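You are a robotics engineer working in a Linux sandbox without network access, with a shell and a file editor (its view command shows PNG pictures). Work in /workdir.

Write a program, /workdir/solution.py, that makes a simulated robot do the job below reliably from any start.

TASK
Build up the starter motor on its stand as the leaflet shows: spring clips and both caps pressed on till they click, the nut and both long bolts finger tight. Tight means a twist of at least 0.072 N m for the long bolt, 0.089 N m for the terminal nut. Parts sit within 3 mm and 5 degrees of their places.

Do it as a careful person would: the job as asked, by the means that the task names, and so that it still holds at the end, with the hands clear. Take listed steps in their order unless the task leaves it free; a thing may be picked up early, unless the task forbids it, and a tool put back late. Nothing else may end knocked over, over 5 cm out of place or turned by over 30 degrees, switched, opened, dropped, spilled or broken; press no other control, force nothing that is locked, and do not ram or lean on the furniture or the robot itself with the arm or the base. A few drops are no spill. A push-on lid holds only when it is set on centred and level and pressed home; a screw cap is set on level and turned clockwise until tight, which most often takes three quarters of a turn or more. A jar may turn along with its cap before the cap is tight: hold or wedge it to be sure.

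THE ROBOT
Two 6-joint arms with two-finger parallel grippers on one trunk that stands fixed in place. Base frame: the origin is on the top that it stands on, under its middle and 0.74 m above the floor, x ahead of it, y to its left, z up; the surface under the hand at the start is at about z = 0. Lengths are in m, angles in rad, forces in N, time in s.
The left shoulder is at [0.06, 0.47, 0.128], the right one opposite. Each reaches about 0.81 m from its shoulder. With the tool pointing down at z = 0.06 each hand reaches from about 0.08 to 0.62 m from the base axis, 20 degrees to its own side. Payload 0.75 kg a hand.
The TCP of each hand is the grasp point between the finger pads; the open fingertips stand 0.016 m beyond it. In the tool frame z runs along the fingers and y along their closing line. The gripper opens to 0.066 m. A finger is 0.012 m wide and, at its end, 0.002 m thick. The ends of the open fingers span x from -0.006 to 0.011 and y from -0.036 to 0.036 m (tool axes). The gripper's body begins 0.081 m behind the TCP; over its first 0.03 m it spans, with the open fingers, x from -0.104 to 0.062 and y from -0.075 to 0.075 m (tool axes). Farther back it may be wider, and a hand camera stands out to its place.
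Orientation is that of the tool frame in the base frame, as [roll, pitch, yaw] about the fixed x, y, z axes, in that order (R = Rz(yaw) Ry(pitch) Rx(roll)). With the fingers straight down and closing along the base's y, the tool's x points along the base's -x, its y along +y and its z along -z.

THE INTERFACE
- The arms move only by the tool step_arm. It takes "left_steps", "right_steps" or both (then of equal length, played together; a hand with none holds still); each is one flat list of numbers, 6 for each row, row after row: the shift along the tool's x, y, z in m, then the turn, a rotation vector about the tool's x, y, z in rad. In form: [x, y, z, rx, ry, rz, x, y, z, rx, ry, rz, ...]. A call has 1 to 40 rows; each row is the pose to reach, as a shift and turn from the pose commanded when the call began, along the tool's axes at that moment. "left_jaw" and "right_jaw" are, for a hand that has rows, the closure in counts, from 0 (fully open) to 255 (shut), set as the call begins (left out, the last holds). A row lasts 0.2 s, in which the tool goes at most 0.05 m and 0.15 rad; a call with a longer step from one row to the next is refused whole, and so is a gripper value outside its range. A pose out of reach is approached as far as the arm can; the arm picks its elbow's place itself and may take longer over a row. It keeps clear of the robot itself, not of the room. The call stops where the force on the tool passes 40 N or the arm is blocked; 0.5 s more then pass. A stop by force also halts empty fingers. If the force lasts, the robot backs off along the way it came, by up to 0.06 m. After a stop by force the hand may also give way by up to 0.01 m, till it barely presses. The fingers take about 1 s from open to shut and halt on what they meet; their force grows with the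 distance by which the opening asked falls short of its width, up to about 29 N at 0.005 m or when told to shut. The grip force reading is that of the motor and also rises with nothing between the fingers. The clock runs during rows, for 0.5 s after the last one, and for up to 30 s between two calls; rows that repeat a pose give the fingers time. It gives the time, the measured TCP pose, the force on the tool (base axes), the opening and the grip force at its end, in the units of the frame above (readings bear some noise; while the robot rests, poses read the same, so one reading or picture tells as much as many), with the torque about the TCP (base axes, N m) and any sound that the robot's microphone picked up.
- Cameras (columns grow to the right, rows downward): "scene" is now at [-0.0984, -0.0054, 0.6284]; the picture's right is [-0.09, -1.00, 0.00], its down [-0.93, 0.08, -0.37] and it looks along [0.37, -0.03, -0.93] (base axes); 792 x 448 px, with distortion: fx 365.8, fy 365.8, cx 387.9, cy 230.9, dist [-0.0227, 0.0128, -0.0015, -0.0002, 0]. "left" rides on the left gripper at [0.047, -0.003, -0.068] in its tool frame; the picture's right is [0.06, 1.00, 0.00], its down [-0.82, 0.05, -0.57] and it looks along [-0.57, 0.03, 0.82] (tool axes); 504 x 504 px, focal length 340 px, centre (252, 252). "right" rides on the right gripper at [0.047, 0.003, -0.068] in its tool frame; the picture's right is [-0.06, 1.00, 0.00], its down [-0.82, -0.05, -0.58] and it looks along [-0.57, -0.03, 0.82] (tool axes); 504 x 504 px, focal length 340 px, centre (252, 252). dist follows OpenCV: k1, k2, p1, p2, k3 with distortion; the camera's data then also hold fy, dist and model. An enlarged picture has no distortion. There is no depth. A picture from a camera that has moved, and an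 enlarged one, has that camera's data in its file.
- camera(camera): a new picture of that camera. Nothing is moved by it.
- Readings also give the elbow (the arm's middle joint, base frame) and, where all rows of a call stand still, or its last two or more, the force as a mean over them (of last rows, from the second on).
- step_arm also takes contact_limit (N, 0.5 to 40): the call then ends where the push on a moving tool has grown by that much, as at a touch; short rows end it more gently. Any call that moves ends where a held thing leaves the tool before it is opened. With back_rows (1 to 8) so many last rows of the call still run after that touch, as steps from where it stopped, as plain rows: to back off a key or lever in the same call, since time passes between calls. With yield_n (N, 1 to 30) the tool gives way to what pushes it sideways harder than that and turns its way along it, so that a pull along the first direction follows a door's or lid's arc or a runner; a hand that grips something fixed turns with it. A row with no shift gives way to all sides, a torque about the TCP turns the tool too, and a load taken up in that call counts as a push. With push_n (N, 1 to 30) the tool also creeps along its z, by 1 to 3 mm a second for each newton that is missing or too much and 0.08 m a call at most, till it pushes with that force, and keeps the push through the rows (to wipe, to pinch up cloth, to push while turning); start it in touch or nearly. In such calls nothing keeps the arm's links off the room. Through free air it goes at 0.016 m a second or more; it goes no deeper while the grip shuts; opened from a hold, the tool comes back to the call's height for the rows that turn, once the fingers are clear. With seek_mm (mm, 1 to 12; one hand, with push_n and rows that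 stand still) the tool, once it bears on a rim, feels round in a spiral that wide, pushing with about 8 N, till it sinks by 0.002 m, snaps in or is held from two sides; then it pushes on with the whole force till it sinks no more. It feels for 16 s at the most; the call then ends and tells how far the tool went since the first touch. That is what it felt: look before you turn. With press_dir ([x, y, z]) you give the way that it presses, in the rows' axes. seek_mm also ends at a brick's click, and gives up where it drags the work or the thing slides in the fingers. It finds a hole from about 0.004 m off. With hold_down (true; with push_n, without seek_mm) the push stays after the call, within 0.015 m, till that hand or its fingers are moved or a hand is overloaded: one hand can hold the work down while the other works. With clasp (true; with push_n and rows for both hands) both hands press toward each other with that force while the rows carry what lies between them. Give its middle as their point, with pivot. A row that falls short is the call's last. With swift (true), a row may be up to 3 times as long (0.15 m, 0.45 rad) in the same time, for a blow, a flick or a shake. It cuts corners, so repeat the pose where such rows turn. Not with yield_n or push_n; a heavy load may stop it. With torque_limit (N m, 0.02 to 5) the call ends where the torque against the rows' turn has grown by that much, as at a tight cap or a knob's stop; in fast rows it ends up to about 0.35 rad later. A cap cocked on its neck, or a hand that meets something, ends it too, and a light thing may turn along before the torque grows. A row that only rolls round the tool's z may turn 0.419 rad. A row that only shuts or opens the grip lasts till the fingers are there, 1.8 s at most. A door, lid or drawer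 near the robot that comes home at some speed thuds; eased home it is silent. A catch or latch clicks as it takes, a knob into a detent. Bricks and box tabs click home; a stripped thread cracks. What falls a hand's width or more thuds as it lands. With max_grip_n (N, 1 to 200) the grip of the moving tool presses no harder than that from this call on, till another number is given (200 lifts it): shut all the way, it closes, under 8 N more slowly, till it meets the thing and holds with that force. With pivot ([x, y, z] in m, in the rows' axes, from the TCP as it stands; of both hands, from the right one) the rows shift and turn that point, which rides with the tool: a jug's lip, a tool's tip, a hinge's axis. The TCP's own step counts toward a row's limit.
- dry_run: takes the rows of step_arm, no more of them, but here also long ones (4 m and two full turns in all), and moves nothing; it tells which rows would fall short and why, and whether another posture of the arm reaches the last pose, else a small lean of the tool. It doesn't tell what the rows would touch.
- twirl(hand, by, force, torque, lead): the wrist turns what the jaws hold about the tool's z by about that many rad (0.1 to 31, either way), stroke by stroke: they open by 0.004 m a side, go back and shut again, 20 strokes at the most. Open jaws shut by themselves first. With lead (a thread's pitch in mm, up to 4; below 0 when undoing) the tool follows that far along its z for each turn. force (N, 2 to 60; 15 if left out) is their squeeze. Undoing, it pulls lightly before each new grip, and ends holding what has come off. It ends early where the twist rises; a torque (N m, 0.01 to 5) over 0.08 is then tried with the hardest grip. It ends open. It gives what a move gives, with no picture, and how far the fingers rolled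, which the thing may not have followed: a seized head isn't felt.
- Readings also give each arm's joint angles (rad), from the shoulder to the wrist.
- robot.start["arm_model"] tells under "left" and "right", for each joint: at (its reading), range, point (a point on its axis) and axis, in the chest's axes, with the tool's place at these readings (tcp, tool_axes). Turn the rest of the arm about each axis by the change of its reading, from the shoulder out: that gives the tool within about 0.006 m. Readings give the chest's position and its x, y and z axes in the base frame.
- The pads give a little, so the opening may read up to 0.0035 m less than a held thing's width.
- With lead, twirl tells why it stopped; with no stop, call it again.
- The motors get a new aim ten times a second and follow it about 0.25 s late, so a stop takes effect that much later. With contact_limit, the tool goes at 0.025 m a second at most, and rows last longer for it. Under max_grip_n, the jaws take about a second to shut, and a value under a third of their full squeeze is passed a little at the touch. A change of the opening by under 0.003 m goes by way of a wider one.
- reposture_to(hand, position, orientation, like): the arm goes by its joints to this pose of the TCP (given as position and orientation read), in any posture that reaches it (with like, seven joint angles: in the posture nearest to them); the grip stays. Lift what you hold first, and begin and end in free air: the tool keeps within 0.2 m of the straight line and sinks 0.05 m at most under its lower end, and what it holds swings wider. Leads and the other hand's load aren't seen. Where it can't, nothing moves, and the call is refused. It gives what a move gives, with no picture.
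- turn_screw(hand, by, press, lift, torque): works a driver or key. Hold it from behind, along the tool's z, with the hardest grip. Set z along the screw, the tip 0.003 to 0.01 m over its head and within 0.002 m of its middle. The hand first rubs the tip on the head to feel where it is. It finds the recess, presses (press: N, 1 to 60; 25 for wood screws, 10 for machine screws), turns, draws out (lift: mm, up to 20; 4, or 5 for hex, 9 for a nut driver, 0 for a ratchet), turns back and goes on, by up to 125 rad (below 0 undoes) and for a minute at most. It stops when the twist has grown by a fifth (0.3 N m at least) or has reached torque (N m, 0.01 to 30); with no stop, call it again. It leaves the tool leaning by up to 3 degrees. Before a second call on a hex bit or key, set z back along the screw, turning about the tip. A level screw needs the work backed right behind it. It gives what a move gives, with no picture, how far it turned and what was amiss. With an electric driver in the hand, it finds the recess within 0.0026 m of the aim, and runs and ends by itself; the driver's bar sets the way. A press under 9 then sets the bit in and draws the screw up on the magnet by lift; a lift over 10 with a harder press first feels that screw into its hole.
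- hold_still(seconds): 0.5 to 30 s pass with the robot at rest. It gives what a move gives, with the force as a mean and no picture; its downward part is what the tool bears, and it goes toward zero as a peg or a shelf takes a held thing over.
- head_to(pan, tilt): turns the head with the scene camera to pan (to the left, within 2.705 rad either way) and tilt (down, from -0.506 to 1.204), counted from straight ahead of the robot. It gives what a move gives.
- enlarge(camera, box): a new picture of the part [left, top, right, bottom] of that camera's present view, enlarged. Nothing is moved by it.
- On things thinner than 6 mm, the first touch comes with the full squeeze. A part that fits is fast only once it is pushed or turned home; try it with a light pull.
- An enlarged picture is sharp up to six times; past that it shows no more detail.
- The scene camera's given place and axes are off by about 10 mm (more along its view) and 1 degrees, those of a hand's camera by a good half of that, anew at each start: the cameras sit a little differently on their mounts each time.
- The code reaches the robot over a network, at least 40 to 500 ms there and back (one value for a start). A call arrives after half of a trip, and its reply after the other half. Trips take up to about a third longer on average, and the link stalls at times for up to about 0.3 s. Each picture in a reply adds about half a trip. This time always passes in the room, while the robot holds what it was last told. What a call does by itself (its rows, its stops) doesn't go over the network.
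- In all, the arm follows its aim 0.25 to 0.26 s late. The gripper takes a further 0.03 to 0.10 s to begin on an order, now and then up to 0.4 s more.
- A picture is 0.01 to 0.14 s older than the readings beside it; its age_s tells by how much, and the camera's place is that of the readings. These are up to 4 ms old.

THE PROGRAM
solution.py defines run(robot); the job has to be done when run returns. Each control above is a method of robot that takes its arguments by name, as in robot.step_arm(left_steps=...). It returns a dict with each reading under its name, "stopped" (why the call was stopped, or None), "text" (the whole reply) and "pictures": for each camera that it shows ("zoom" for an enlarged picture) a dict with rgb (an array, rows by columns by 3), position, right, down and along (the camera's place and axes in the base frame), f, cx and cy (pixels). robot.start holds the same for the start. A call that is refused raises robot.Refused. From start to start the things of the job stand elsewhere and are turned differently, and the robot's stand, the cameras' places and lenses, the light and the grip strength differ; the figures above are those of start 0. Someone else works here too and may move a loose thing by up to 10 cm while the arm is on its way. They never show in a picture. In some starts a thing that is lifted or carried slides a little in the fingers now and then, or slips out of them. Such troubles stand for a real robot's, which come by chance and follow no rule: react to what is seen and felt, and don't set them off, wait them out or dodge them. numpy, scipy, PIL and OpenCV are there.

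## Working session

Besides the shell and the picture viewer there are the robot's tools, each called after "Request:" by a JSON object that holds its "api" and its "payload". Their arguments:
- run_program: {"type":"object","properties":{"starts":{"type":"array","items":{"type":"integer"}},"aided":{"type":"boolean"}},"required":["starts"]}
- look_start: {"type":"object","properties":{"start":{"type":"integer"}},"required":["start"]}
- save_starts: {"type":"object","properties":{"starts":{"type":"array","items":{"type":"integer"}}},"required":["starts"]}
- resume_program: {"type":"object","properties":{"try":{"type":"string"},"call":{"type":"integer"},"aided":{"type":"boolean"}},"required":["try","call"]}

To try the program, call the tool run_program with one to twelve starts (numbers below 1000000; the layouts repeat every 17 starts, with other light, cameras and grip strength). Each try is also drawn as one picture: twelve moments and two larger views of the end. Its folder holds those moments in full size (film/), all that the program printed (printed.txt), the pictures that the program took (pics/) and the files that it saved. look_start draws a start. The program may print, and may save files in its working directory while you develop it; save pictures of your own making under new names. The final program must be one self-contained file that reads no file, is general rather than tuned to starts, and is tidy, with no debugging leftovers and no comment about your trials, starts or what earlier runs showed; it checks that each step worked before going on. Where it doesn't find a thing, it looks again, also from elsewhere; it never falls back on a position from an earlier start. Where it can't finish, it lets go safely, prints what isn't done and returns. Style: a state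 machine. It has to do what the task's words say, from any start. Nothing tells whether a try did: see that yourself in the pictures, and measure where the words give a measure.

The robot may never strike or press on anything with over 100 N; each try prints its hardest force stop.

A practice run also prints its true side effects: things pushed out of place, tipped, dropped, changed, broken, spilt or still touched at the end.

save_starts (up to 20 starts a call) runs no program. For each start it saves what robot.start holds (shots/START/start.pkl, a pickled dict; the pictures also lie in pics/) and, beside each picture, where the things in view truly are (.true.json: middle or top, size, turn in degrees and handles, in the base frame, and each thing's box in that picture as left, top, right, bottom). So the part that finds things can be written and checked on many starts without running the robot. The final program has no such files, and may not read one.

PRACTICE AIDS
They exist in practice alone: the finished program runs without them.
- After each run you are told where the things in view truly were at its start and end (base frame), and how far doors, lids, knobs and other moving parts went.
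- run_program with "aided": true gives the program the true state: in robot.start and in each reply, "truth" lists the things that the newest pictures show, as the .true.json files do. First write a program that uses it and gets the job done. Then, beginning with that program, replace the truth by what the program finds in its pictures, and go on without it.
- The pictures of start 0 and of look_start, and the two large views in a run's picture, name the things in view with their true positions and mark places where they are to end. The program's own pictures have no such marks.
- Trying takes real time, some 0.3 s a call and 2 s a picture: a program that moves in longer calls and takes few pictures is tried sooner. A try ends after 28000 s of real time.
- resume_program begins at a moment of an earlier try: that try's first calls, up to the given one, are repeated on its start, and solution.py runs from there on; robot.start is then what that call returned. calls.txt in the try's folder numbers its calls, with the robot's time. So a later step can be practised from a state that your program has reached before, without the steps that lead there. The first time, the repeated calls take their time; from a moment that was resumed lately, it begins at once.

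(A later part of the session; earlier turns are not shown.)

```bash
cd /workdir && wc -l src/* && cat src/58_hand.py
```

```text
    82 src/10_geom.py
   127 src/20_shape.py
   119 src/30_models.py
   196 src/35_parts.py
   262 src/40_vision.py
    66 src/45_room.py
   407 src/50_arm.py
   218 src/55_table.py
   213 src/58_hand.py
   492 src/60_job.py
  2182 total


# ---------------------------------------------------------------- one hand, its camera and what it holds

class Hand(Arm):
    """An arm that looks at things and holds a part; hold is that part's pose in the tool frame."""

    def __init__(self, robot, side, table):
        super().__init__(robot, side, table.room)
        self.table, self.sign = table, 1 if side == "left" else -1
        self.part = self.hold = self.hold_doubt = self.span = None
        self.parking = upright(210, 330 * self.sign, 290, -0.6 * self.sign)

    def take(self, reply):
        heard = "".join(re.findall(r"heard:(.*)", reply["text"]))
        self.table.clicks += heard.count("snap") - heard.count("pop")
        super().take(reply)

    def park(self):
        if np.linalg.norm(self.miss(self.parking)) > 40:
            self.travel(self.parking, rest=0)

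    def facing(self, point, distance, yaw, lean):
        """The tool pose from which the camera sees a point a little above its picture's middle."""
        T = upright(0, 0, 0, yaw, lean)
        T[:3, 3] = point - apply(T @ self.lens, (0, -0.15 * distance, distance))
        return T

    def viewpoints(self, point, distance, yaws, lean, without=()):
        """Those poses, facing a point these ways, that the hand can get to and that show the point."""
        for yaw in yaws:
            goal = self.facing(point, distance, yaw, lean)
            q = self.reach(goal)
            if (q is not None and self.gap(q, hand_points(OPEN)) > 10 and self.leeway(goal, OPEN) > 8
                    and not self.room.screens(point, (goal @ self.lens)[:3, 3], without)):
                yield goal

    def screens(self):
        """What the hand itself hides from its camera."""
        held = [(self.part.kind.shape, self.tool @ self.hold, 0.8)] if self.part else []
        return [(fingers(self.width), self.tool, 1.2 if self.calibrated else 6)] + held

    def sight(self, view, shape, T, cov, others=(), ways=(np.eye(4),), least=0.3):
        """Finds a thing that is expected at T and learns from it where the camera is. Gives its pose or None."""
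        view.T, doubt = self.camera_doubt()
        doubt = carried(doubt + spread(0.4, 0.4, 0.4, 0.15, 0.15, 0.15), inv(T) @ view.T)
        fit = locate([view], shape, T, cov + doubt, self.screens() + list(others), ways)
        log("sight", self, view, shape, fit, self.screens() + list(others))
        if fit.score < least:
            return None
        expected, before = fit.prior if cov[5, 5] > 0.01 else T, inv(view.T) @ fit.seen
        self.learn_camera(expected @ inv(before), carried(fit.doubt + cov, before))
        view.T = self.camera_doubt()[0]
        return blend(expected, cov, view.T @ before, fit.doubt)

    def sight_motor(self, view, others=()):
        ways = turns((0,) if self.calibrated else (-2.3, 0, 2.3))
        return self.sight(view, self.table.motor(), self.table.stand, spread(*[0.03] * 6), others, ways) is not None

    def sight_lie(self, view, part):
        """The likeliest way that a part stands or lies, about where it was last seen."""
        kind, others, ground = part.kind, self.screens() + self.table.screens(part), part.kind.ground(part.T)
        guesses = [(2 + kind.height / 5, ways) for ways in list(kind.lies(10))[bool(kind.lean):]]
        guesses.append((2.5, [inv(ground) @ part.T]))
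        fits = [locate([view], kind.shape, ground, spread(off, off, 1, 1, 1, 8), others, ways, 5) for off, ways in guesses]
        log("lies", self, view, kind, fits)
        T = max((fit.T for fit in fits), key=lambda U: evidence(view, kind.shape, U, others))
        if kind is brush:
            T = max(T, kind.reversed(T), key=lambda U: lead_shows(view, U))
        return T if tilt_of(T) > 0.6 else flat(*T[:2, 3], 0, yaw_of(T))

    def sight_loose(self, view, part, T):
        """Finds a loose part that stands or lies about at T, and notes where."""
        kind, ways = part.kind, part.kind.turns(10)
        if tilt_of(T) > 0.6:
            doubt, ways = carried(spread(2, 2, 0.7, 3, 3, 4), inv(T) @ kind.ground(T)), turns((0,))
        else:
            doubt = spread(3, 3, 0.7, 1.5, 1.5, 8) if T[2, 3] > 2 else spread(3, 3, 0.25, 0.1, 0.1, 8)
        seen = self.sight(view, kind.shape, T, doubt, self.table.screens(part), ways, least=0.42)
        if seen is None:
            self.table.forget(part)
            self.table.refuted.append(Part(kind, part.T))
            raise Trouble(f"the {kind.name} is not where it was")
        self.table.put(part, kind.like(seen, T))

    def sight_fingers(self, view):
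        """Learns from the fingers how the camera sits on the hand."""
        view.T = self.lens
        fit = locate([view], fingers(self.width), np.eye(4), carried(spread(8, 8, 6, 0.6, 0.6, 0.6), view.T),
                     ways=[pose(view.T[:3, 2] * depth) for depth in range(-39, 40, 3)], tries=10)
        log("fingers", self, view, fingers(self.width), fit, ())
        if fit.score > 0.79:
            self.learn_mount(inv(fit.seen) @ view.T, carried(fit.doubt, inv(view.T)))
        return fit.score > 0.79

    def pinch(self):
        """The place between the fingertips, on the held part."""
        return inv(self.hold) @ pose((self.part.kind.across, 0, FINGERTIPS - 2))

    def sight_held(self, view, plain):
        """Finds the held part between the fingers, where it was or has slid or swung to. A plain ground tells more."""
        view.T, kind, pinch = self.mount(), self.part.kind, self.pinch()
        swing = min(5, 100 / kind.height)
        slid = carried(spread(1.1, 0.6, 2.5, swing / 2, swing, 2), pinch)
        doubt = carried(spread(0.65, 0.6, 0.85, 0.7, 1, 0.8), pinch) if plain else self.hold_doubt + slid / 400
        swings = [(0, angle, 0) for angle in (-0.3, -0.15, 0.15, 0.3)]
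        swings += [(angle, 0, 0) for angle in (-0.2, -0.1, 0.1, 0.2) if kind.aside]
        ways = [pinch @ pose(turn=turn) @ inv(pinch) for turn in swings] + kind.spins
        others = [(fingers(self.width), np.eye(4), 0.6), (self.table.motor(), inv(self.tool) @ self.table.stand, 0)]
        fits = [locate([view], kind.shape, self.hold, cov, others) for cov in (doubt + slid / 25, slid)]
        fits.append(locate([view], kind.shape, self.hold, slid, others, ways))
        fit = fits[np.argmax([fit.score - n / np.sqrt(fits[0].count + 1) for n, fit in enumerate(fits)])]
        log("held", self, view, kind.shape, fit, others[:1])
        if fit.score < 0.3:
            return False
        shift, noise = twist(inv(self.hold) @ fit.seen), fit.doubt * (1 if plain else 3)
        odd, before = shift @ np.linalg.solve(doubt + noise, shift), self.hold  # dev
        if shift @ np.linalg.solve(doubt + noise, shift) > 15:
            doubt = doubt + slid
        self.carry(self.part, blend(self.hold, doubt, fit.seen, noise))
        self.hold_doubt = doubt - doubt @ np.linalg.solve(doubt + noise, doubt)
        log("hold", self, odd, inv(before) @ self.hold)
        return True

    def calibrate(self):
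        """Looks at its own fingers, and at the motor from several sides."""
        top = max([81] + [part.T[2, 3] + part.kind.height for part in self.table.fitted.values()])
        middle, seen, fingers_seen = apply(self.table.stand, (0, -15, top - 10)), 0, 0
        for yaw, lean, distance in ((0, 0.1, 300), (1.5, 0.1, 260), (1.3, -0.35, 260), (-1.0, 0.3, 250), (2.4, 0.1, 240),
                                    (0.6, -0.3, 200), (0.2, -0.1, 170), (1.6, -0.1, 170)):
            goal = self.facing(middle, distance, -self.sign * yaw, lean)
            q = self.reach(goal)
            if (seen < 5 or not fingers_seen) and q is not None and self.gap(q, hand_points(OPEN)) > 12:
                self.travel(goal, OPEN)
                view = self.picture()
                if fingers_seen < 2:
                    fingers_seen += self.sight_fingers(view)
                seen += self.sight_motor(view)
        if seen < 3 or not fingers_seen:
            raise Trouble(f"the {self.side} hand's camera does not show the stand and the fingers")
        self.calibrated = True

    def carry(self, part, hold=None):
        """Notes what the hand holds, and how."""
        self.part, self.hold = part, hold
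        self.load = apply(hold, part.kind.outside) if part else np.zeros((0, 3))
        self.weight, self.foot = (part.kind.weight, hold[:3, 3]) if part else (0.0, np.array([0, 0, FINGERTIPS]))

    def shut_on(self, kind, span):
        self.span = span
        self.relax(jaw=0)
        log("grasped", self, self.width)
        if not self.holds:
            raise Trouble(f"the fingers missed the {kind.name}")

    @property
    def holds(self):
        """Whether the fingers are as far apart as what they were shut on is wide."""
        return max(self.span[0] - 4.5, 0.4) < self.width < self.span[1] + 3

    def check_held(self, view=None, plain=False):
        if not self.holds or view and not self.sight_held(view, plain):
            raise Trouble(f"the {self.part.kind.name} is no longer in the hand")

    def clearance(self, goal, opening, width, without=()):
        """The room that the hand has on its way down to a pose, and there as it shuts from this opening to that width."""
        ways = [self.reach(flat(0, 0, rise) @ goal) for rise in (0, 15, 35)]
        if any(q is None or self.spare(q).min() < 0.12 for q in ways):
            return -np.inf
        shutting = np.vstack([hand_points(round(w)) for w in np.linspace(width, opening, 3)])
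        room = min(self.gap(q, shutting if q is ways[0] else hand_points(opening), ("table", *without)) for q in ways)
        return min(room, apply(goal, BODY_CORNERS)[:, 2].min()) - 0.3 * abs(ways[0][5])

    def leeway(self, goal, opening):
        """About how far the hand stays outside the zone that the robot's own guard keeps round the arm's foot."""
        x, y, z = (apply(goal, hand_points(opening, False)) - (*self.pivots[0, :2], 88)).T
        return float(np.maximum(np.hypot(x, y) - 112.5, z).min())

    def allowed(self, goal, opening=None):
        """Whether that guard lets the hand down to this pose; it goes by the fingers' present opening."""
        if opening and self.leeway(goal, opening) < 15 and abs(self.width - opening) > 3:
            self.park()
            self.relax(opening)
        return not self.objections([self.reach(flat(0, 0, rise) @ goal) for rise in (35, 0)])

    def lower(self, goal, push=None, endwise=False):
        """Goes down to a pose, the last of it slowly and without turning back."""
        for rise, pace in ((12, 12), (5, 4)):
            if self.tool[2, 3] > goal[2, 3] + rise + 3:
                self.move(short_of(goal, rise, endwise), pace=pace)
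        self.move(goal, pace=3, push=push)
        log("lowered", self, self.miss(goal))

    def let_go(self, spare, push=0.0):
        """Eases its push to so many N and opens the fingers by so much."""
        if self.part:
            self.relax(push=push)
            self.table.put(self.part, self.tool @ self.hold)
            self.carry(None)
        self.relax(self.width + spare, push)

    @property
    def twist_felt(self):
        """The torque against a clockwise turn, less the wrist's own friction."""
        return self.reply[self.side + "_wrist_torque"][2] - 0.04

    def roll_range(self, q):
        """The widest range of the wrist's angle in which the hand keeps clear of the robot."""
        angles = np.linspace(-2.7, 2.7, 28)
        barred = angles[self.objections([np.r_[q[:5], angle] for angle in angles])]
        bounds = np.r_[-3.3, barred, 3.3]
        widest = np.diff(bounds).argmax()
        return bounds[widest] + 0.35, bounds[widest + 1] - 0.35
```

```bash
cd /workdir && cat src/60_job.py
```

```text
# ---------------------------------------------------------------- the job

class Job:
    """A state machine: each state is a method that does one thing, checks it and names the next state."""

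    ATTEMPTS = 12

    def __init__(self, robot):
        self.robot, self.table = robot, Table(robot)
        self.hands = {side: Hand(robot, side, self.table) for side in ("left", "right")}
        self.todo, self.failures, self.tried = list(STEPS), 0, []
        self.hand = self.hands["left"]
        self.part = self.grip = self.hole = self.lifted = self.turn = self.level = self.aim = self.misses = None
        self.axis = self.sweep = None

    @property
    def step(self):
        return self.todo[0]

    @property
    def spent(self):
        return self.failures > self.ATTEMPTS

    @property
    def clicked(self):
        return self.table.clicks > 0

    @property
    def proud(self):
        """How far above its seat the part should stand for now."""
        return 0 if self.step.click and self.clicked else self.step.proud

    def run(self, state):
        while state:
            checkpoint(self, state)
            try:
                state = state()
            except Exception as trouble:
                log("trouble", self, trouble)
                print(f"Trouble: {trouble}.")
                self.failures += 1
                state = None if self.failures > self.ATTEMPTS + 2 else self.recover
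        print("Not done: " + ", ".join(step.kind.name for step in self.todo) if self.todo else "The motor is built up.")

    # ------------------------------------------------------------ finding and taking a part

    def prepare(self):
        """Turns the head to the table, a little otherwise after each failure, and takes the hands out of its view."""
        self.robot.head_to(pan=0.1 * np.sin(2 * self.failures), tilt=1.2)
        self.table.stand, self.table.correction = None, np.eye(4)
        self.table.room.put("unseen", np.eye(4), [(200, 0, 300, 450, 0, 200)])
        for hand in self.hands.values():
            hand.regain_command()
            hand.park()
        del self.table.room.things["unseen"]
        return self.survey

    def survey(self):
        for hand in self.hands.values():
            hand.park()
        if self.failures > 5 and self.part:
            self.hand.unlearn()
        self.table.survey([step.kind for step in self.todo], self.step.kind if self.failures else None)
        log("survey", self, [part.kind for part in self.table.loose if tilt_of(part.T) > 0.6])
        return self.choose

    def search(self):
        """Looks for the next part with the hands' cameras, where the head's does not show it."""
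        kind = self.step.kind
        for hand in sorted(self.hands.values(), key=lambda hand: hand is not self.hand):
            self.use(hand)
            for x, y, yaw in ((170, 220, 1.2), (20, 150, 2.0), (20, 300, 2.0), (330, 100, 1.2), (330, 330, 0.4)):
                goal = hand.facing(np.array([x, hand.sign * y, 0]), 330, self.failures % 3 * 0.3 - hand.sign * yaw, 0.3)
                q, wanted = hand.reach(goal), [kind]
                if q is not None and hand.gap(q, hand_points(OPEN)) > 12:
                    hand.travel(goal, OPEN)
                    self.table.find_loose([hand.picture()], wanted, kind)
                    if not wanted:
                        return self.choose
        self.table.refuted.clear()
        raise Trouble(f"the {kind.name} is not to be seen")

    def use(self, hand):
        """Makes this hand the working one, with the other one out of its way."""
        if self.hand is not hand:
            self.hand.park()
        self.hand = hand
        if not hand.calibrated:
            hand.calibrate()

    def choose(self):
        """Takes the part for the next step, and the hand on its side."""
        if not self.todo:
            return self.finish
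        parts = [part for part in self.table.loose if part.kind is self.step.kind]
        if not parts:
            self.failures += 1
            return self.survey if self.failures < 2 else self.finish if self.spent else self.search
        self.part = max(parts, key=lambda part: self.table.room.gap(part.T[None, :3, 3] + (0, 0, 10), (part, "table")))
        self.use(self.hands["left" if self.part.T[1, 3] > 0 else "right"])
        return self.examine

    def examine(self):
        """After trouble a part on the table may have fallen over; a look from aslant tells how it stands or lies."""
        hand, part, kind = self.hand, self.part, self.part.kind
        if self.failures and kind.rests and apply(part.T, kind.outside)[:, 2].min() < 2.5:
            middle = apply(part.T, (0, 0, kind.height / 2))
            yaws = np.array([0, 1, -1, 2, -2, 3, -3, 4]) * np.pi / 4 + np.sin(2 * self.failures) - hand.sign * 1.2
            for goal in islice(hand.viewpoints(middle, 125 + kind.height, yaws, -0.25, (part,)), 1):
                hand.travel(goal, OPEN)
                view = hand.picture()
                hand.sight_loose(view, part, hand.sight_lie(view, part))
                log("part", self, part.T, part.T)
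        return self.plan

    def best_turn(self, hand, hold):
        """How well, and turned which way, the hand can set the part on its seat if it holds it so."""
        step, seat, ranked = self.step, self.table.seat(self.step), []
        for turn in np.radians(range(0, 360, step.kind.period if step.kind.period >= 180 else 30)):
            goal = seat @ flat(0, 0, 0, turn) @ inv(hold)
            facing = np.arctan2(-goal[1, 0], -goal[0, 0]) - yaw_of(self.table.stand)
            off = min([abs(wrap(facing - aim)) for aim in np.radians(step.aims)], default=0)
            q = hand.reach(flat(0, 0, step.entry + 15) @ goal) if off < 0.6 else None
            if q is not None and q[2] > 0.4:
                room = hand.gap(q, hand_points(OPEN / 2), [*self.table.fitted.values(), "stand"])
                ranked.append((min(room, 15) / 5 - 5 * off - abs(q[5]) - abs(q[3]), turn))
        return max(ranked, default=None)

    def best_grip(self, awkward):
        """The grip that leaves the hand most room at the part and, if it can be had, serves at the seat."""
        hand, part, best = self.hand, self.part, None
        grips = part.kind.grips(part.T, awkward)
        for grip in grips:
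            goal = part.T @ grip.T
            leeway = hand.leeway(goal, grip.opening)
            room = hand.clearance(goal, grip.opening, grip.span[0], (part,)) if leeway > -5 else -np.inf
            failed = sum(np.linalg.norm(twist(inv(T) @ goal) * (1, 1, 1, 40, 40, 40)) < 6 for T in self.tried)
            grip.merit += min(3 * room - 4, room, 8 + room / 10) + 2 * min(0, leeway - 4) - 6 * (not grip.final) - 3 * failed
        for grip in sorted(grips, key=lambda grip: -grip.merit)[:120 if awkward else 30]:
            if grip.merit <= (best.merit if best else -40):
                break
            if grip.final and self.best_turn(hand, inv(grip.T)) is None:
                grip.final, grip.merit = False, grip.merit - (np.inf if part.kind.lean else 6)
            if grip.merit > (best.merit if best else -40) and hand.allowed(part.T @ grip.T, grip.opening):
                best = grip
        return best

    def plan(self):
        """Settles on a grip: a handy one if it has room, or else an awkward one or one of the other hand."""
        first = self.hand
        other, = (hand for hand in self.hands.values() if hand is not first)
        plans = []
        for hand, awkward in ((first, False), (first, True), (other, False))[:3 if abs(self.part.T[1, 3]) < 150 else 2]:
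            if all(grip.merit < -3 for _, grip in plans):
                self.use(hand)
                plans += [(hand, grip) for grip in [self.best_grip(awkward)] if grip]
        if not plans:
            self.table.forget(self.part)
            raise Trouble(f"the {self.part.kind.name} is out of reach")
        hand, self.grip = max(plans, key=lambda plan: plan[1].merit)
        log("grips", self, self.grip.merit, hand.side, np.degrees(np.pi - tilt_of(self.part.T @ self.grip.T)), self.grip.opening, self.grip.final)
        self.use(hand)
        return self.approach

    def approach(self):
        """Goes over the part and finds it with the hand's camera; plans anew where it stands otherwise than thought."""
        hand, part, kind = self.hand, self.part, self.part.kind
        before, standing = part.T, tilt_of(part.T) < 0.6
        distance = max(40, kind.height - kind.tips + 10) if standing else 50
        hand.travel(short_of(part.T @ self.grip.T, distance, self.grip.endwise), self.grip.opening)
        hand.sight_loose(hand.picture(), part, before)
        log("part", self, before, part.T)
        change = twist(inv(before) @ part.T)
        if np.linalg.norm(change[:3]) < 6 and np.linalg.norm(change[3:]) < 0.25:
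            return self.grasp
        self.failures += 0.5
        return self.finish if self.spent else self.plan

    def grasp(self):
        hand, part, grip = self.hand, self.part, self.grip
        hand.lower(part.T @ grip.T, 0, grip.endwise)
        hand.shut_on(part.kind, grip.span)
        hold = inv(hand.tool) @ part.T
        hold[1, 3] = inv(grip.T)[1, 3]
        hand.carry(part, hold)
        self.table.forget(part)
        standing = tilt_of(part.T) < 0.6
        if part.kind.lean and part.T[2, 3] < 10:
            self.hole = part.T[:3, 3] if standing else None
        hand.rise(self.step.entry + 10 if standing and part.T[2, 3] > 10 else 65 if part.kind.lean else 30)
        hand.check_held()
        self.lifted = hand.tool
        self.failures += not grip.final
        return self.size_up if grip.final else self.set_down

    def size_up(self):
        """Looks how the part sits in the fingers, over the place that it was lifted from."""
        hand = self.hand
        if np.linalg.norm(hand.miss(self.lifted)) > 5:
            hand.travel(self.lifted)
        hand.check_held(hand.picture(), plain=True)
        return self.bring

    def landings(self):
        """Tool poses that set the held part down at a free place, those with most room now and for the next grip first."""
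        hand, kind = self.hand, self.part.kind
        if kind.lean and self.hole is not None:
            places, U = [self.hole], inv(hand.hold)
        else:
            places, U = self.table.free_places(hand.sign)[:10], kind.landing(hand.hold)[1]
        following = U @ hand.hold @ max(kind.grips(U @ hand.hold, False), key=lambda grip: grip.merit).T
        spots = [flat(*at) @ turn for at in places for turn in turns(range(0, 360, 30))]
        rooms = [min(hand.clearance(spot @ T, hand.span[1] + 10, hand.span[0]) for T in (U, following)) for spot in spots]
        return [spots[i] @ U for i in np.argsort(rooms)[::-1][:20] if rooms[i] > -np.inf]

    def set_down(self):
        """Sets the held part down, as nearly upright as it goes, where it can be taken anew."""
        hand, part, kind = self.hand, self.part, self.part.kind
        goal = next((goal for goal in self.landings() if hand.allowed(goal)), None)
        if goal is None:
            raise Trouble(f"there is no place for the {kind.name}")
        log("landing", self, goal[:3, 3], np.degrees(np.pi - tilt_of(goal)), np.degrees(tilt_of(goal @ hand.hold)))
        hand.travel(flat(0, 0, 65 if kind.lean else 20) @ goal)
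        hand.check_held()
        hand.lower(flat(0, 0, 2) @ goal)
        hand.move(flat(0, 0, -1) @ goal, pace=3, push=2)
        T = hand.tool @ hand.hold
        hand.let_go(10)
        self.table.put(part, T if tilt_of(T) > 0.6 else flat(*T[:2, 3], 4 * bool(kind.lean), yaw_of(T)))
        self.table.loose.append(part)
        hand.rise(max(35, kind.height - kind.tips + 10))
        return self.finish if self.spent else self.examine

    # ------------------------------------------------------------ fitting it

    def goal(self, rise=0.0):
        """The tool pose that has the held part so far over its seat."""
        return flat(*self.aim, rise) @ self.table.seat(self.step) @ flat(0, 0, 0, self.turn) @ inv(self.hand.hold)

    def height(self):
        """How far over its seat the held part is."""
        return -self.hand.miss(self.goal())[2]

    def bring(self):
        """Carries the part over its seat, turned the way that suits the hand best."""
        best = self.best_turn(self.hand, self.hand.hold)
        if best is None:
            raise Trouble(f"the place of the {self.step.kind.name} is out of reach")
        self.turn, self.level, self.misses, self.aim = best[1], self.step.entry, [], np.zeros(2)
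        self.hand.travel(self.goal(self.level + 8))
        self.table.clicks = min(self.table.clicks, 0)
        return self.align

    def align(self):
        """Lines the part up with its seat by what the camera shows of both."""
        hand, base = self.hand, self.table.base_of(self.step)
        for _ in range(3):
            view = hand.picture()
            hand.check_held(view)
            hand.sight_motor(view)
            if base:
                seen = hand.sight(view, base.kind.shape, base.T, spread(0.3, 0.3, 0.1, 0.1, 0.1, 0.4), self.table.screens(base))
                if seen is not None:
                    self.table.put(base, flat(*seen[:2, 3], base.T[2, 3], yaw_of(seen)))
            goal = self.goal(self.level + 4)
            off, turn = hand.miss(goal), rotvec(goal @ inv(hand.tool))
            log("align", self, off, np.degrees(turn))
            if np.hypot(*off[:2]) < 2.5 and abs(off[2]) < 6 and np.linalg.norm(turn) < 0.035:
                break
            hand.move(goal, pace=4)
        return self.insert

    def insert(self):
        """Lowers the part by stages, and stops where it does not follow."""
        hand, step = self.hand, self.step
        above, first = self.goal(self.level + 2), max(self.level - 4.5, step.proud)
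        hand.move(above, pace=3)
        hand.settle(above)
        log("entry", self, hand.miss(above))
        for rise in np.linspace(first, step.proud, int((first - step.proud) / 7 + 1.9)):
            last = rise <= step.proud
            hand.move(self.goal(rise), pace=3.5, push=0)
            log("stage", self, rise, hand.miss(self.goal(rise)))
            if (1.2 if last else 2.8) < self.height() - rise < 7:
                hand.move(self.goal(rise), pace=3, push=3)
                log("pushed", self, rise, hand.miss(self.goal(rise)))
            if self.height() > rise + (step.drop if last else 2.8):
                return self.back_off
        if not hand.holds:
            raise Trouble(f"the {step.kind.name} is no longer in the hand")
        return self.press if step.click else self.release

    def back_off(self):
        """The part bears on a rim: lifts it off, and aims where the opening most likely is.
        The camera tells least about where it lies along the fingers' width."""
        hand, step = self.hand, self.step
        self.misses.append(self.aim - hand.miss(self.goal())[:2])
        if len(self.misses) > 7:
            raise Trouble(f"the {step.kind.name} does not go in")
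        self.level = self.height() if self.height() < step.entry - 10 else max(self.height(), step.entry)
        places = np.mgrid[-3:3.1:0.2, -3:3.1:0.2].reshape(2, -1).T
        doubt = np.array([1.1, 0.6]) * (1 + self.failures % 3 / 2)
        chance = np.exp(-0.5 * ((places @ hand.tool[:2, :2] / doubt) ** 2).sum(1))
        for miss in self.misses:
            chance *= 1 - 0.9 * np.exp(-0.5 * ((places - miss) ** 2).sum(1) / 0.6 ** 2)
        self.aim = places[chance.argmax()]
        log("missed", self, self.misses[-1], self.height(), self.aim)
        hand.move(self.goal(self.level + 4), pace=3)
        return self.align

    def bear_down(self, forces):
        for force in forces:
            if not self.clicked:
                self.hand.move(flat(0, 0, -1) @ self.hand.tool, pace=3, push=force)
                log("pressed", self, force, self.hand.tool[:3, 3], self.hand.width, self.table.clicks)

    def press(self):
        """Presses the part home, ever harder, till it clicks."""
        self.bear_down((5, 8, 11, 14))
        if not self.clicked:
            self.hand.relax()
            self.hand.check_held(self.hand.picture())
            log("unclicked", self, self.height())
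            if self.height() > self.step.proud + 2:
                return self.back_off
        return self.release

    def release(self):
        """Lets go; a part that has clicked is kept pressed meanwhile, or the hand would pull it off again."""
        kind = self.part.kind
        self.hand.let_go(10, 4 if self.clicked else 0)
        self.hand.rise(max(35, kind.height - kind.tips + 10))
        return self.verify

    def poke(self):
        """Presses with the shut fingertips on a part that has not clicked, then on its fellows, which may have come undone."""
        hand, kind = self.hand, self.step.kind
        facing = np.arctan2(-hand.tool[1, 0], -hand.tool[0, 0])
        for step in [self.step] + [step for step in self.table.fitted if step.kind is kind]:
            if not self.clicked:
                yaw = np.radians(step.aims[0]) + yaw_of(self.table.stand) if step.aims else facing
                goal = upright(*apply(self.table.seat(step), (0, 0, kind.height + step.proud)), yaw) @ pose((-4, 0, -FINGERTIPS))
                hand.travel(flat(0, 0, 12) @ goal, 0)
                hand.sight_motor(hand.picture())
                hand.lower(flat(0, 0, 1) @ goal)
                hand.move(flat(0, 0, -step.proud) @ goal, pace=2, push=2)
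                self.bear_down((5, 8, 11, 14, 18))
                hand.move(flat(0, 0, 22) @ goal, pace=8)
        if not self.clicked:
            raise Trouble(f"the {kind.name} does not click")
        return self.inspect

    def offset(self, T):
        """How far a pose of the part lies beside its place and above it, and its lean and turn in degrees."""
        step = self.step
        U = inv(self.table.seat(step)) @ T
        turn = wrap(yaw_of(U), np.radians(step.kind.period)) if step.kind.period >= 180 else 0
        return np.hypot(*U[:2, 3]), U[2, 3], np.degrees(tilt_of(U)), np.degrees(abs(turn))

    def accept(self, seen):
        """If the part is seen in its place, notes it there and names the next state."""
        step, seat = self.step, self.table.seat(self.step)
        aside, above, lean, turn = self.offset(seen)
        unclicked, askew = step.click and not self.clicked, max(lean, turn * max(1, step.kind.radius / 22))
        if aside < 2.5 and -3.5 < above < 2.8 + self.proud and askew < (12 if unclicked else 4.5):
            self.table.forget(self.part)
            self.table.put(self.part, flat(*(seat[:2, 3] + np.clip((seen - seat)[:2, 3], -1.2, 1.2)), seat[2, 3], yaw_of(seen)))
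            return self.poke if unclicked else self.tighten if step.torque else self.book
        return None

    def verify(self):
        """Looks whether the part has stayed where the hand left it, and whether that is its place."""
        hand, part, step = self.hand, self.part, self.step
        view = hand.picture()
        hand.sight_motor(view, [(part.kind.shape, part.T, 1.5)])
        expected = flat(*self.table.seat(step)[:3, 3] + (0, 0, self.proud), yaw_of(part.T))
        doubt = spread(0.6, 0.6, 2.5, 1, 1, 2)
        seen = hand.sight(view, part.kind.shape, expected, doubt, self.table.screens(part), part.kind.spins, least=0.4)
        log("verify", self, self.table.seat(step), part.T, seen)
        self.level = step.proud
        return seen is not None and self.accept(seen) or self.inspect

    def tighten(self):
        """Brings the open hand down on the axis of a nut or bolt, with the wrist wound back."""
        hand, part, kind = self.hand, self.part, self.step.kind
        goals = [part.T @ upright(0, 0, kind.tips + FINGERTIPS, turn) for turn in np.radians(HEXAGON)]
        ways = [(q, goal) for goal in goals if (q := hand.reach(goal)) is not None]
        if not ways:
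            raise Trouble(f"the {kind.name} is out of reach")
        self.sweep = hand.roll_range(ways[0][0])
        log("range", self, *self.sweep)
        q, goal = min(ways, key=lambda way: (way[0][5] < self.sweep[0], way[0][5]))
        self.axis = goal @ flat(0, 0, 0, -q[5])
        hand.travel(flat(0, 0, self.level + 25) @ goal, kind.width + 9)
        hand.lower(flat(0, 0, self.level) @ goal)
        return self.stroke

    def stroke(self):
        """Turns the part as far as the wrist goes. It is done when it is tight and all the way down its thread."""
        hand, step, kind = self.hand, self.step, self.step.kind
        hand.hover(flat(0, 0, max(self.level, 0)) @ self.axis @ flat(0, 0, 0, hand.q[5]))
        hand.shut_on(kind, (kind.width, kind.width))
        hand.move(hand.tool, push=2)
        start = hand.q[5]
        free = hand.roll(self.sweep[1] - start, 0.27 if self.level > 0.9 else 0.15, torque_limit=step.torque + 0.02)
        tight, lost = not free and hand.holds and self.wrench(), not hand.holds
        self.level -= max(hand.q[5] - start, 1.5) * step.pitch / 2 / np.pi
        log("rolled", self, self.level, hand.miss(flat(0, 0, max(self.level, 0)) @ self.axis), hand.twist_felt * 100)
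        self.table.put(self.part, flat(*self.part.T[:3, 3], yaw_of(hand.tool @ upright(0, 0, 0))))
        hand.relax(kind.width + 9)
        if self.level < -3 or tight and self.level > 1.2:
            raise Trouble(f"the {kind.name} does not screw down as it should")
        if tight:
            hand.rise(30)
            return self.book
        if lost:
            raise Trouble(f"the fingers slipped off the {kind.name}")
        hand.roll(-np.floor((hand.q[5] - self.sweep[0]) / (np.pi / 3)) * np.pi / 3, 0.41)
        return self.stroke

    def wrench(self):
        """Turns on by small steps; tells whether the twist rose well over what counts as tight."""
        hand, most = self.hand, 0.0
        for _ in range(10):
            hand.roll(0.02, 0.02)
            most = max(most, hand.twist_felt)
            log("twisted", self, 100 * hand.twist_felt, hand.width)
            if most > self.step.torque + 0.07:
                break
        return most > self.step.torque + 0.035

    def book(self):
        self.table.fitted[self.todo.pop(0)] = self.part
        self.part, self.grip, self.failures, self.tried, self.table.clicks = None, None, 0, [], 0
        return self.choose

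    def finish(self):
        for hand in self.hands.values():
            hand.park()

    # ------------------------------------------------------------ after trouble

    def recover(self):
        """Gets the hand clear, and takes the step up again from a state that fits."""
        hand, spent = self.hand, self.spent
        if not self.todo:
            return None if spent else self.finish
        if not self.table.fitted and not any(hand.calibrated for hand in self.hands.values()):
            return None if spent else self.prepare
        at_motor = np.linalg.norm((hand.tool - self.table.stand)[:2, 3]) < 110
        if self.grip:
            self.tried.append(self.part.T @ self.grip.T)
        if hand.part and hand.holds:
            hand.rise(np.clip(self.step.entry + 10 - self.height(), 10, 150) if at_motor and self.misses is not None else 20)
            anew = not self.grip.final or self.failures % 2 == 0 and not hand.part.kind.lean
            return self.set_down if spent or anew else self.size_up
        hand.carry(None)
        if self.part not in self.table.loose:
            self.table.forget(self.part)
        hand.picture()  # dev
        hand.let_go(12)
        hand.rise(50)
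        hand.picture()  # dev
        return self.finish if spent else self.inspect if at_motor and self.part else self.survey

    def inspect(self):
        """Looks at the seat from two sides. A part that sits askew there is taken again."""
        hand, part, step = self.hand, self.part, self.step
        seat, views = self.table.seat(step), []
        inward = np.radians(step.aims[0]) + yaw_of(self.table.stand) if step.aims else -hand.sign * 1.2
        for turn in (0.6, -0.6, 0, 1.3, -1.3):
            goal = hand.facing(apply(seat, (0, 0, part.kind.height)), 150, inward + turn, -0.15)
            q = hand.reach(goal)
            if len(views) < 2 and q is not None and hand.gap(q, hand_points(OPEN)) > 8:
                hand.travel(goal, OPEN)
                views.append(hand.picture())
                hand.sight_motor(views[-1])
        others = self.table.screens(Part(part.kind, seat), part)
        seated, askew = (self.proud, spread(0.8, 0.8, 3, 1.5, 1.5, 5)), (min(step.entry, 8), spread(3, 3, 5, 10, 10, 8))
        fits = [locate(views, part.kind.shape, seat @ flat(0, 0, rise), doubt, others, part.kind.turns(15), tries=5)
                for rise, doubt in (seated, askew) if views]
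        [log("inspected", self, fit.score, fit.count, inv(seat) @ fit.T) for fit in fits]  # dev
        fit = max(fits, key=lambda fit: fit.score - 0.05 * (fit is not fits[0]), default=None)
        if fit is None or fit.score < 0.4:
            self.table.forget(part)
            return self.survey
        self.table.put(part, fit.T)
        self.level = np.clip(self.offset(fit.T)[1] + 0.5, 0, step.proud)
        stuck = step.click and not self.clicked and self.failures % 3 >= 2
        return not stuck and self.accept(fit.T) or self.plan
```

```bash
cd /workdir && cat src/40_vision.py && cat tools/n.sh && ls runs 2>/dev/null | tail -20; ls | head -50
```

```text
# ---------------------------------------------------------------- fitting shapes to pictures

class View:
    """One picture with its camera; T is the camera's pose in whatever frame the caller works in."""

    def __init__(self, picture, T=None):
        self.rgb = picture["rgb"]
        self.f, self.centre = float(picture["f"]), np.array([picture["cx"], picture["cy"]]) - 0.5
        self.size = np.array(self.rgb.shape[1::-1])
        self.T = T
        if T is None:
            self.T = np.eye(4)
            axes = np.c_[picture["right"], picture["down"], picture["along"]]
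            self.T[:3, :3] = Rotation.from_matrix(axes).as_matrix()
            self.T[:3, 3] = 1000 * np.asarray(picture["position"])
        self.tone = cv2.GaussianBlur(np.log(self.rgb.astype(np.float32) + 24), (0, 0), 0.7)
        self.slopes = {}

    @cached_property
    def tint(self):
        """Each pixel's redness, blueness and brightness, beside those of the green table."""
        red, green, blue = self.tone.transpose(2, 0, 1)
        tint = np.dstack([red - green, blue - green, green])
        some = tint[::4, ::4].reshape(-1, 3)
        some = some[some[:, 0] <= np.percentile(some[:, 0], 10) + 0.05]
        return tint - np.median(some, axis=0)

    @cached_property
    def covered(self):
        """How surely each pixel shows something else than the table."""
        red, blue, light = self.tint.transpose(2, 0, 1)
        return np.clip(np.maximum(np.hypot(red, blue) / 0.07 - 0.8, -light / 0.15 - 3.3), 0, 1).astype(np.float32)

    @cached_property
    def table(self):
        """Which pixels lie within the outline of the table."""
        bare = cv2.morphologyEx((self.covered < 0.1).astype(np.uint8), cv2.MORPH_OPEN, np.ones((5, 5), np.uint8))
        outline = max(cv2.findContours(bare, cv2.RETR_EXTERNAL, cv2.CHAIN_APPROX_SIMPLE)[0], key=cv2.contourArea)
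        return cv2.erode(cv2.fillConvexPoly(np.zeros_like(bare), cv2.convexHull(outline), 1), np.ones((5, 5), np.uint8))

    def project(self, points):
        c = apply(inv(self.T), points)
        return self.centre + self.f * c[..., :2] / np.maximum(c[..., 2:], 1.0)

    def on_level(self, pixel, z):
        """Where the ray through a pixel meets the level z."""
        ray = (np.asarray(pixel) - self.centre) / self.f @ self.T[:3, :2].T + self.T[:3, 2]
        return self.T[:3, 3] + ray * (z - self.T[2, 3]) / np.minimum(ray[..., 2:], -0.05)

    def slope_maps(self, shrink):
        """How much each spot looks like an edge, for each of eight directions, in a shrunk picture."""
        if shrink not in self.slopes:
            size = tuple(int(n) // shrink for n in self.size)
            small = cv2.resize(self.tone[:size[1] * shrink, :size[0] * shrink], size, interpolation=cv2.INTER_AREA)
            gx, gy = (cv2.Sobel(small, cv2.CV_32F, d, 1 - d, scale=1 / 8) for d in (1, 0))
            maps = []
            for a in np.arange(8) * np.pi / 8:
                across = np.linalg.norm(gx * np.cos(a) + gy * np.sin(a), axis=2)
                along = np.linalg.norm(gy * np.cos(a) - gx * np.sin(a), axis=2)
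                strength = np.maximum(across - 1.5 * along, 0)
                maps.append(cv2.GaussianBlur(strength / (strength + 0.04), (0, 0), 0.8))
            self.slopes[shrink] = np.array(maps, np.float32)
        return self.slopes[shrink]


class Trace:
    """The visible edge points of a shape in one view."""

    def __init__(self, view, shape, T, others=()):
        self.view = view
        eye = view.T[:3, 3]
        points, tangents = shape.edges(apply(inv(T), eye))
        world = apply(T, points)
        pixels = view.project(world)
        keep = ((pixels > 3) & (pixels < view.size - 4)).all(1) & ((world - eye) @ view.T[:3, 2] > 15)
        index = np.flatnonzero(keep)
        index = index[~shape.hides(points[index], apply(inv(T), eye))]
        for other, U, grow in others:
            index = index[~other.hides(apply(inv(U), world[index]), apply(inv(U), eye), grow)]
        step = view.project(apply(T, points[index] + 0.1 * tangents[index])) - pixels[index]
        length = np.linalg.norm(step, axis=1)
        plain = length > 0.025 * view.f / np.linalg.norm(world[index] - eye, axis=1)
        self.index = index[plain]
        self.points, self.pixels = points[self.index], pixels[self.index]
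        self.normals = (step[plain] / length[plain, None])[:, ::-1] * (1, -1)

    def search(self, reach):
        """Finds the picture's edges that cross each point's normal within reach pixels."""
        steps = np.arange(-int(reach) - 2, int(reach) + 3, dtype=float)
        along = self.normals[:, ::-1] * (1, -1)
        grid = self.pixels[:, None] + steps[:, None] * self.normals[:, None]
        bands = [cv2.remap(self.view.tone, (grid + d * along[:, None]).astype(np.float32), None,
                           cv2.INTER_LINEAR, borderMode=cv2.BORDER_REPLICATE) for d in (-1.5, 0, 1.5)]
        profile = sum(bands) / 3
        across = np.linalg.norm(profile[:, 2:] - profile[:, :-2], axis=2) / 2
        aslant = np.linalg.norm(bands[2] - bands[0], axis=2)[:, 2:-2] / 3
        left, mid, right = across[:, :-2], across[:, 1:-1], across[:, 2:]
        strength = np.where((mid > left) & (mid >= right), np.maximum(mid - aslant - 0.006, 0), 0)
        offsets = steps[2:-2] + 0.5 * (left - right) / np.minimum(left - 2 * mid + right, -1e-9)
        best = np.argsort(-strength, axis=1)[:, :5]
        strength = np.take_along_axis(strength, best, 1)
        self.offsets = np.where(strength > 0, np.take_along_axis(offsets, best, 1), 0)
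        self.weights = strength / (strength + 0.03)

    def pull(self, T, blur):
        """Each point's distance to its likely edge, that match's weight, and how the pose moves it."""
        M = inv(self.view.T) @ T
        c = apply(M, self.points)
        moved = ((self.view.centre + self.view.f * c[:, :2] / c[:, 2:] - self.pixels) * self.normals).sum(1)
        gaps = self.offsets - moved[:, None]
        likely = self.weights * np.exp(-0.5 * (gaps / blur) ** 2)
        total = likely.sum(1)
        push = np.c_[self.normals, -(self.normals * c[:, :2]).sum(1) / c[:, 2]] * self.view.f / c[:, 2:] @ M[:3, :3]
        return ((likely * gaps).sum(1) / (total + 1e-9), total ** 2 / (total + 0.1) / np.maximum(total, 1),
                np.c_[push, np.cross(self.points, push)], likely.max(1))


@dataclass
class Fit:
    """A pose found in pictures."""
    prior: np.ndarray
    T: np.ndarray
    score: float = 0.0          # the share of its edges that show
    count: int = 0              # how many points of them are in view
    seen: np.ndarray = None     # the pose by the pictures alone
    doubt: np.ndarray = None    # and its covariance

    def weight(self):
        """How much speaks for it beside a fit elsewhere; a few edges show by chance."""
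        return (self.score - 0.2) * np.sqrt(self.count)


def blend(prior, cov, seen, doubt):
    """The likeliest pose, given two estimates of it."""
    step = cov @ np.linalg.solve(cov + doubt, twist(inv(prior) @ seen))
    return prior @ pose(step[:3], step[3:])


def refine(views, shape, T, prior, cov, others=(), reaches=(6, 3, 2)):
    """Draws the shape's edges onto the pictures' edges, from T on, within what the prior pose allows."""
    firmness = np.linalg.inv(cov)
    for reach in reaches:
        traces = [t for t in (Trace(view, shape, T, others) for view in views) if len(t.index) >= 6]
        if not traces:
            return Fit(prior, prior)
        for trace in traces:
            trace.search(reach + 1)
        for blur in np.linspace(reach * 0.6, max(reach * 0.3, 0.8), 5):
            H, g, shown, last = np.linalg.inv(spread(50, 50, 50, 30, 30, 30)), np.zeros(6), [], T
            for trace in traces:
                gap, weight, J, best = trace.pull(T, blur)
                weight = weight / (0.5 * blur) ** 2 / max(2.0, len(gap) / 60)
                H += J.T @ (J * weight[:, None])
                g += J.T @ (weight * gap)
                shown.append(best)
            step = np.linalg.solve(H + firmness, g - firmness @ twist(inv(prior) @ T))
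            T = T @ pose(step[:3], step[3:])
    shown, step = np.concatenate(shown), np.linalg.solve(H, g)
    return Fit(prior, T, float(shown.mean()), len(shown), last @ pose(step[:3], step[3:]),
               np.linalg.inv(H) + model_doubt(traces[0].points, apply(inv(T), views[0].T[:3, 3])))


def model_doubt(points, eye):
    """What a shape's own small faults do to its fitted pose: mostly to its distance and its turn."""
    middle = points.mean(0)
    size = np.sqrt(points.var(0).sum())
    angle = (0.08 + 0.6 / size) / size
    cov = np.diag([0.05 ** 2] * 3 + [angle ** 2] * 3)
    cov[:3, :3] += np.outer(eye - middle, eye - middle) * angle ** 2
    return carried(cov, pose(middle))


def slide(view, shape, T, radius, others=(), count=3):
    """Slides the shape's picture about within radius pixels; gives the best (score, shift) pairs."""
    trace = Trace(view, shape, T, others)
    if len(trace.index) < 6:
        return []
    shrink = int(np.clip(radius / 14, 1, 4))
    n = int(radius / shrink) + 1
    maps = view.slope_maps(shrink)
    some = np.linspace(0, len(trace.index) - 1, min(len(trace.index), 400)).astype(int)
    way = np.round(np.arctan2(trace.normals[some, 1], trace.normals[some, 0]) * 8 / np.pi).astype(int) % 8
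    x, y = np.round((trace.pixels[some] + 0.5) / shrink - 0.5).astype(int).T
    steps = np.arange(-n, n + 1)
    rows, columns = np.clip(y[:, None] + steps, 0, maps.shape[1] - 1), np.clip(x[:, None] + steps, 0, maps.shape[2] - 1)
    score = maps[way[:, None, None], rows[:, :, None], columns[:, None, :]].mean(0)
    peaks = np.argwhere(score >= cv2.dilate(score, np.ones((5, 5), np.uint8)))
    peaks = peaks[np.argsort(-score[tuple(peaks.T)])[:count]]
    return [(float(score[i, j]), shrink * np.array([steps[j], steps[i]], float)) for i, j in peaks]


def locate(views, shape, prior, cov, others=(), ways=(np.eye(4),), tries=3):
    """Searches round the prior pose, changed each of the given ways, and refines the likeliest places."""
    view, middle = views[0], shape.points.mean(0)
    found = []
    for way in ways:
        seed, doubt = prior @ way, carried(cov, inv(way))
        at = view.project(apply(seed, middle))
        J = np.array([(view.project(apply(seed @ pose(d[:3], d[3:]), middle)) - at) * 1e3 for d in np.eye(6) * 1e-3]).T
        blur = J @ doubt @ J.T + np.eye(2)
        radius = min(3 * np.sqrt(np.linalg.eigvalsh(blur)[-1]), 160)
        for score, shift in slide(view, shape, seed, radius, others, tries):
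            step = doubt @ J.T @ np.linalg.solve(blur, shift)
            odd = shift @ np.linalg.solve(blur, shift)
            found.append((score / (1 + odd / 60), seed @ pose(step[:3], step[3:]), seed, doubt))
    found.sort(key=lambda one: -one[0])
    fits = [refine(views, shape, T, seed, doubt, others) for _, T, seed, doubt in found[:tries]]
    return max(fits, key=lambda fit: fit.score, default=Fit(prior, prior))


def evidence(view, shape, T, others):
    """How much speaks for a pose, where another one would show more or fewer edges; edges that coincide count once."""
    trace = Trace(view, shape, T, others)
    if len(trace.index) < 6:
        return -np.inf
    trace.search(3)
    apart = trace.pixels[:, None] - trace.pixels
    alike = np.exp(-0.35 * (apart * trace.normals[:, None]).sum(2) ** 2 - 0.08 * (apart ** 2).sum(2))
    return ((trace.pull(T, 0.8)[3] - 0.35) / (alike * (np.abs(trace.normals @ trace.normals.T) > 0.8)).sum(1)).sum()


def patches(view, tint, radius, height):
    """Places on the table where the picture has a patch of this tint and size, the plainest first."""
    size = radius * view.f / np.linalg.norm(view.on_level(view.size / 2, 0) - view.T[:3, 3])
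    like = view.covered * view.table / (1 + (((view.tint - tint) / (0.15, 0.15, 0.8)) ** 2).sum(2)).astype(np.float32)
    patch = cv2.GaussianBlur(like, (0, 0), 0.7 * size) - 0.8 * cv2.GaussianBlur(like, (0, 0), 1.6 * size)
    peaks = np.argwhere((patch >= cv2.dilate(patch, np.ones((2 * int(size) + 1,) * 2, np.uint8))) & (patch > 0.04))
    places = view.on_level(peaks[np.argsort(-patch[tuple(peaks.T)]), ::-1], height)
    return [at for at in places if np.hypot(*at[:2]) < 570]


def lead_shows(view, T):
    """How plainly a brush at T shows the copper lead that alone tells its head from its foot."""
    def warmth(points):
        pixels = view.project(apply(T, points)).astype(np.float32)[None]
        redder = view.tone[..., 0] - view.tone[..., 2]
        return cv2.remap(redder, pixels, None, cv2.INTER_LINEAR, borderMode=cv2.BORDER_REPLICATE).mean()

    eye = apply(inv(T), view.T[:3, 3])
    if eye[2] < -0.12 * np.linalg.norm(eye):
        return 0.08
    return max(warmth(list(product((-1, 0, 1), (0,), (z,)))) - warmth(list(product((-4.3, 4.3), (-2.7, 2.7), (z,))))
               for z in (15.6, 16.1, 16.6))


def silhouette(view, shape, T):
    """How well the shape covers a patch on the table and no more than it, and that patch's tint."""
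    pixels = view.project(apply(T, shape.edges(apply(inv(T), view.T[:3, 3]))[0]))
    framed = ((pixels > 0) & (pixels < view.size)).all(1).mean()
    rim = max(2, int(4 * view.f / np.linalg.norm(T[:3, 3] - view.T[:3, 3])))
    low, high = np.clip([pixels.min(0) - 2 * rim, pixels.max(0) + 2 * rim], 0, view.size - 1).astype(int)
    step = 1 + (high - low).max() // 70
    x, y = np.meshgrid(*(np.arange(a, b + 1, step) for a, b in zip(low, high)))
    ground = view.on_level(np.c_[x.ravel(), y.ravel()], -1)
    inside = shape.hides(apply(inv(T), ground), apply(inv(T), view.T[:3, 3])).reshape(x.shape)
    if inside.sum() < 9:
        return 0.0, np.zeros(3)
    near = cv2.dilate(inside.astype(np.uint8), np.ones((2 * (rim // step + 1) + 1,) * 2, np.uint8)) > 0
    covered = view.covered[y, x]
    share = framed ** 2 * covered[inside].sum() / (inside.sum() + covered[near & ~inside].sum())
    return float(share), np.median(view.tint[y, x][inside], axis=0)
#!/bin/bash
# n.sh run [from] [to]: the gist of a run's notes
awk -v a=${2:-0} -v b=${3:-99999} '!($1 ~ /^[0-9]+$/) || ($1>=a && $1<=b)' /workdir/runs/$1*/note.txt | grep -v "sight motor\|sight HOLDER\|sight ARMA\|sight COVER\| guard \| grip [0-9-]\|GRASP\|BRING\|RELEASE\|VERIFY\|BOOK\|INSERT\|ALIGN\|APPROACH\|BACK_OFF\|  said" | sed 's/ ±.*//; s/  */ /g; s/\[ /[/g; s/ *$//' | cut -c1-150 | awk '{n=$1; if(n==p){$1=""; printf " |%s",$0} else printf "\n%s",$0; p=n} END{print ""}'
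033_start112
033_start113
033_start114
033_start115
033_start116
033_start117
033_start118
033_start119
034_start109
034_start117
034_start118
034_start120
034_start121
034_start122
034_start123
034_start124
034_start125
034_start126
034_start127
034_start128
exp1.py
exp2.py
exp3.py
exp4.py
final_033.py
note.txt
pics
runs
shots
solution.py
src
start0
t0.py
t1.py
t10.py
t11.py
t12.py
t13.py
t2.py
t3.py
t4.py
t5.py
t6.py
t7.py
t8.py
t9.py
tools
```

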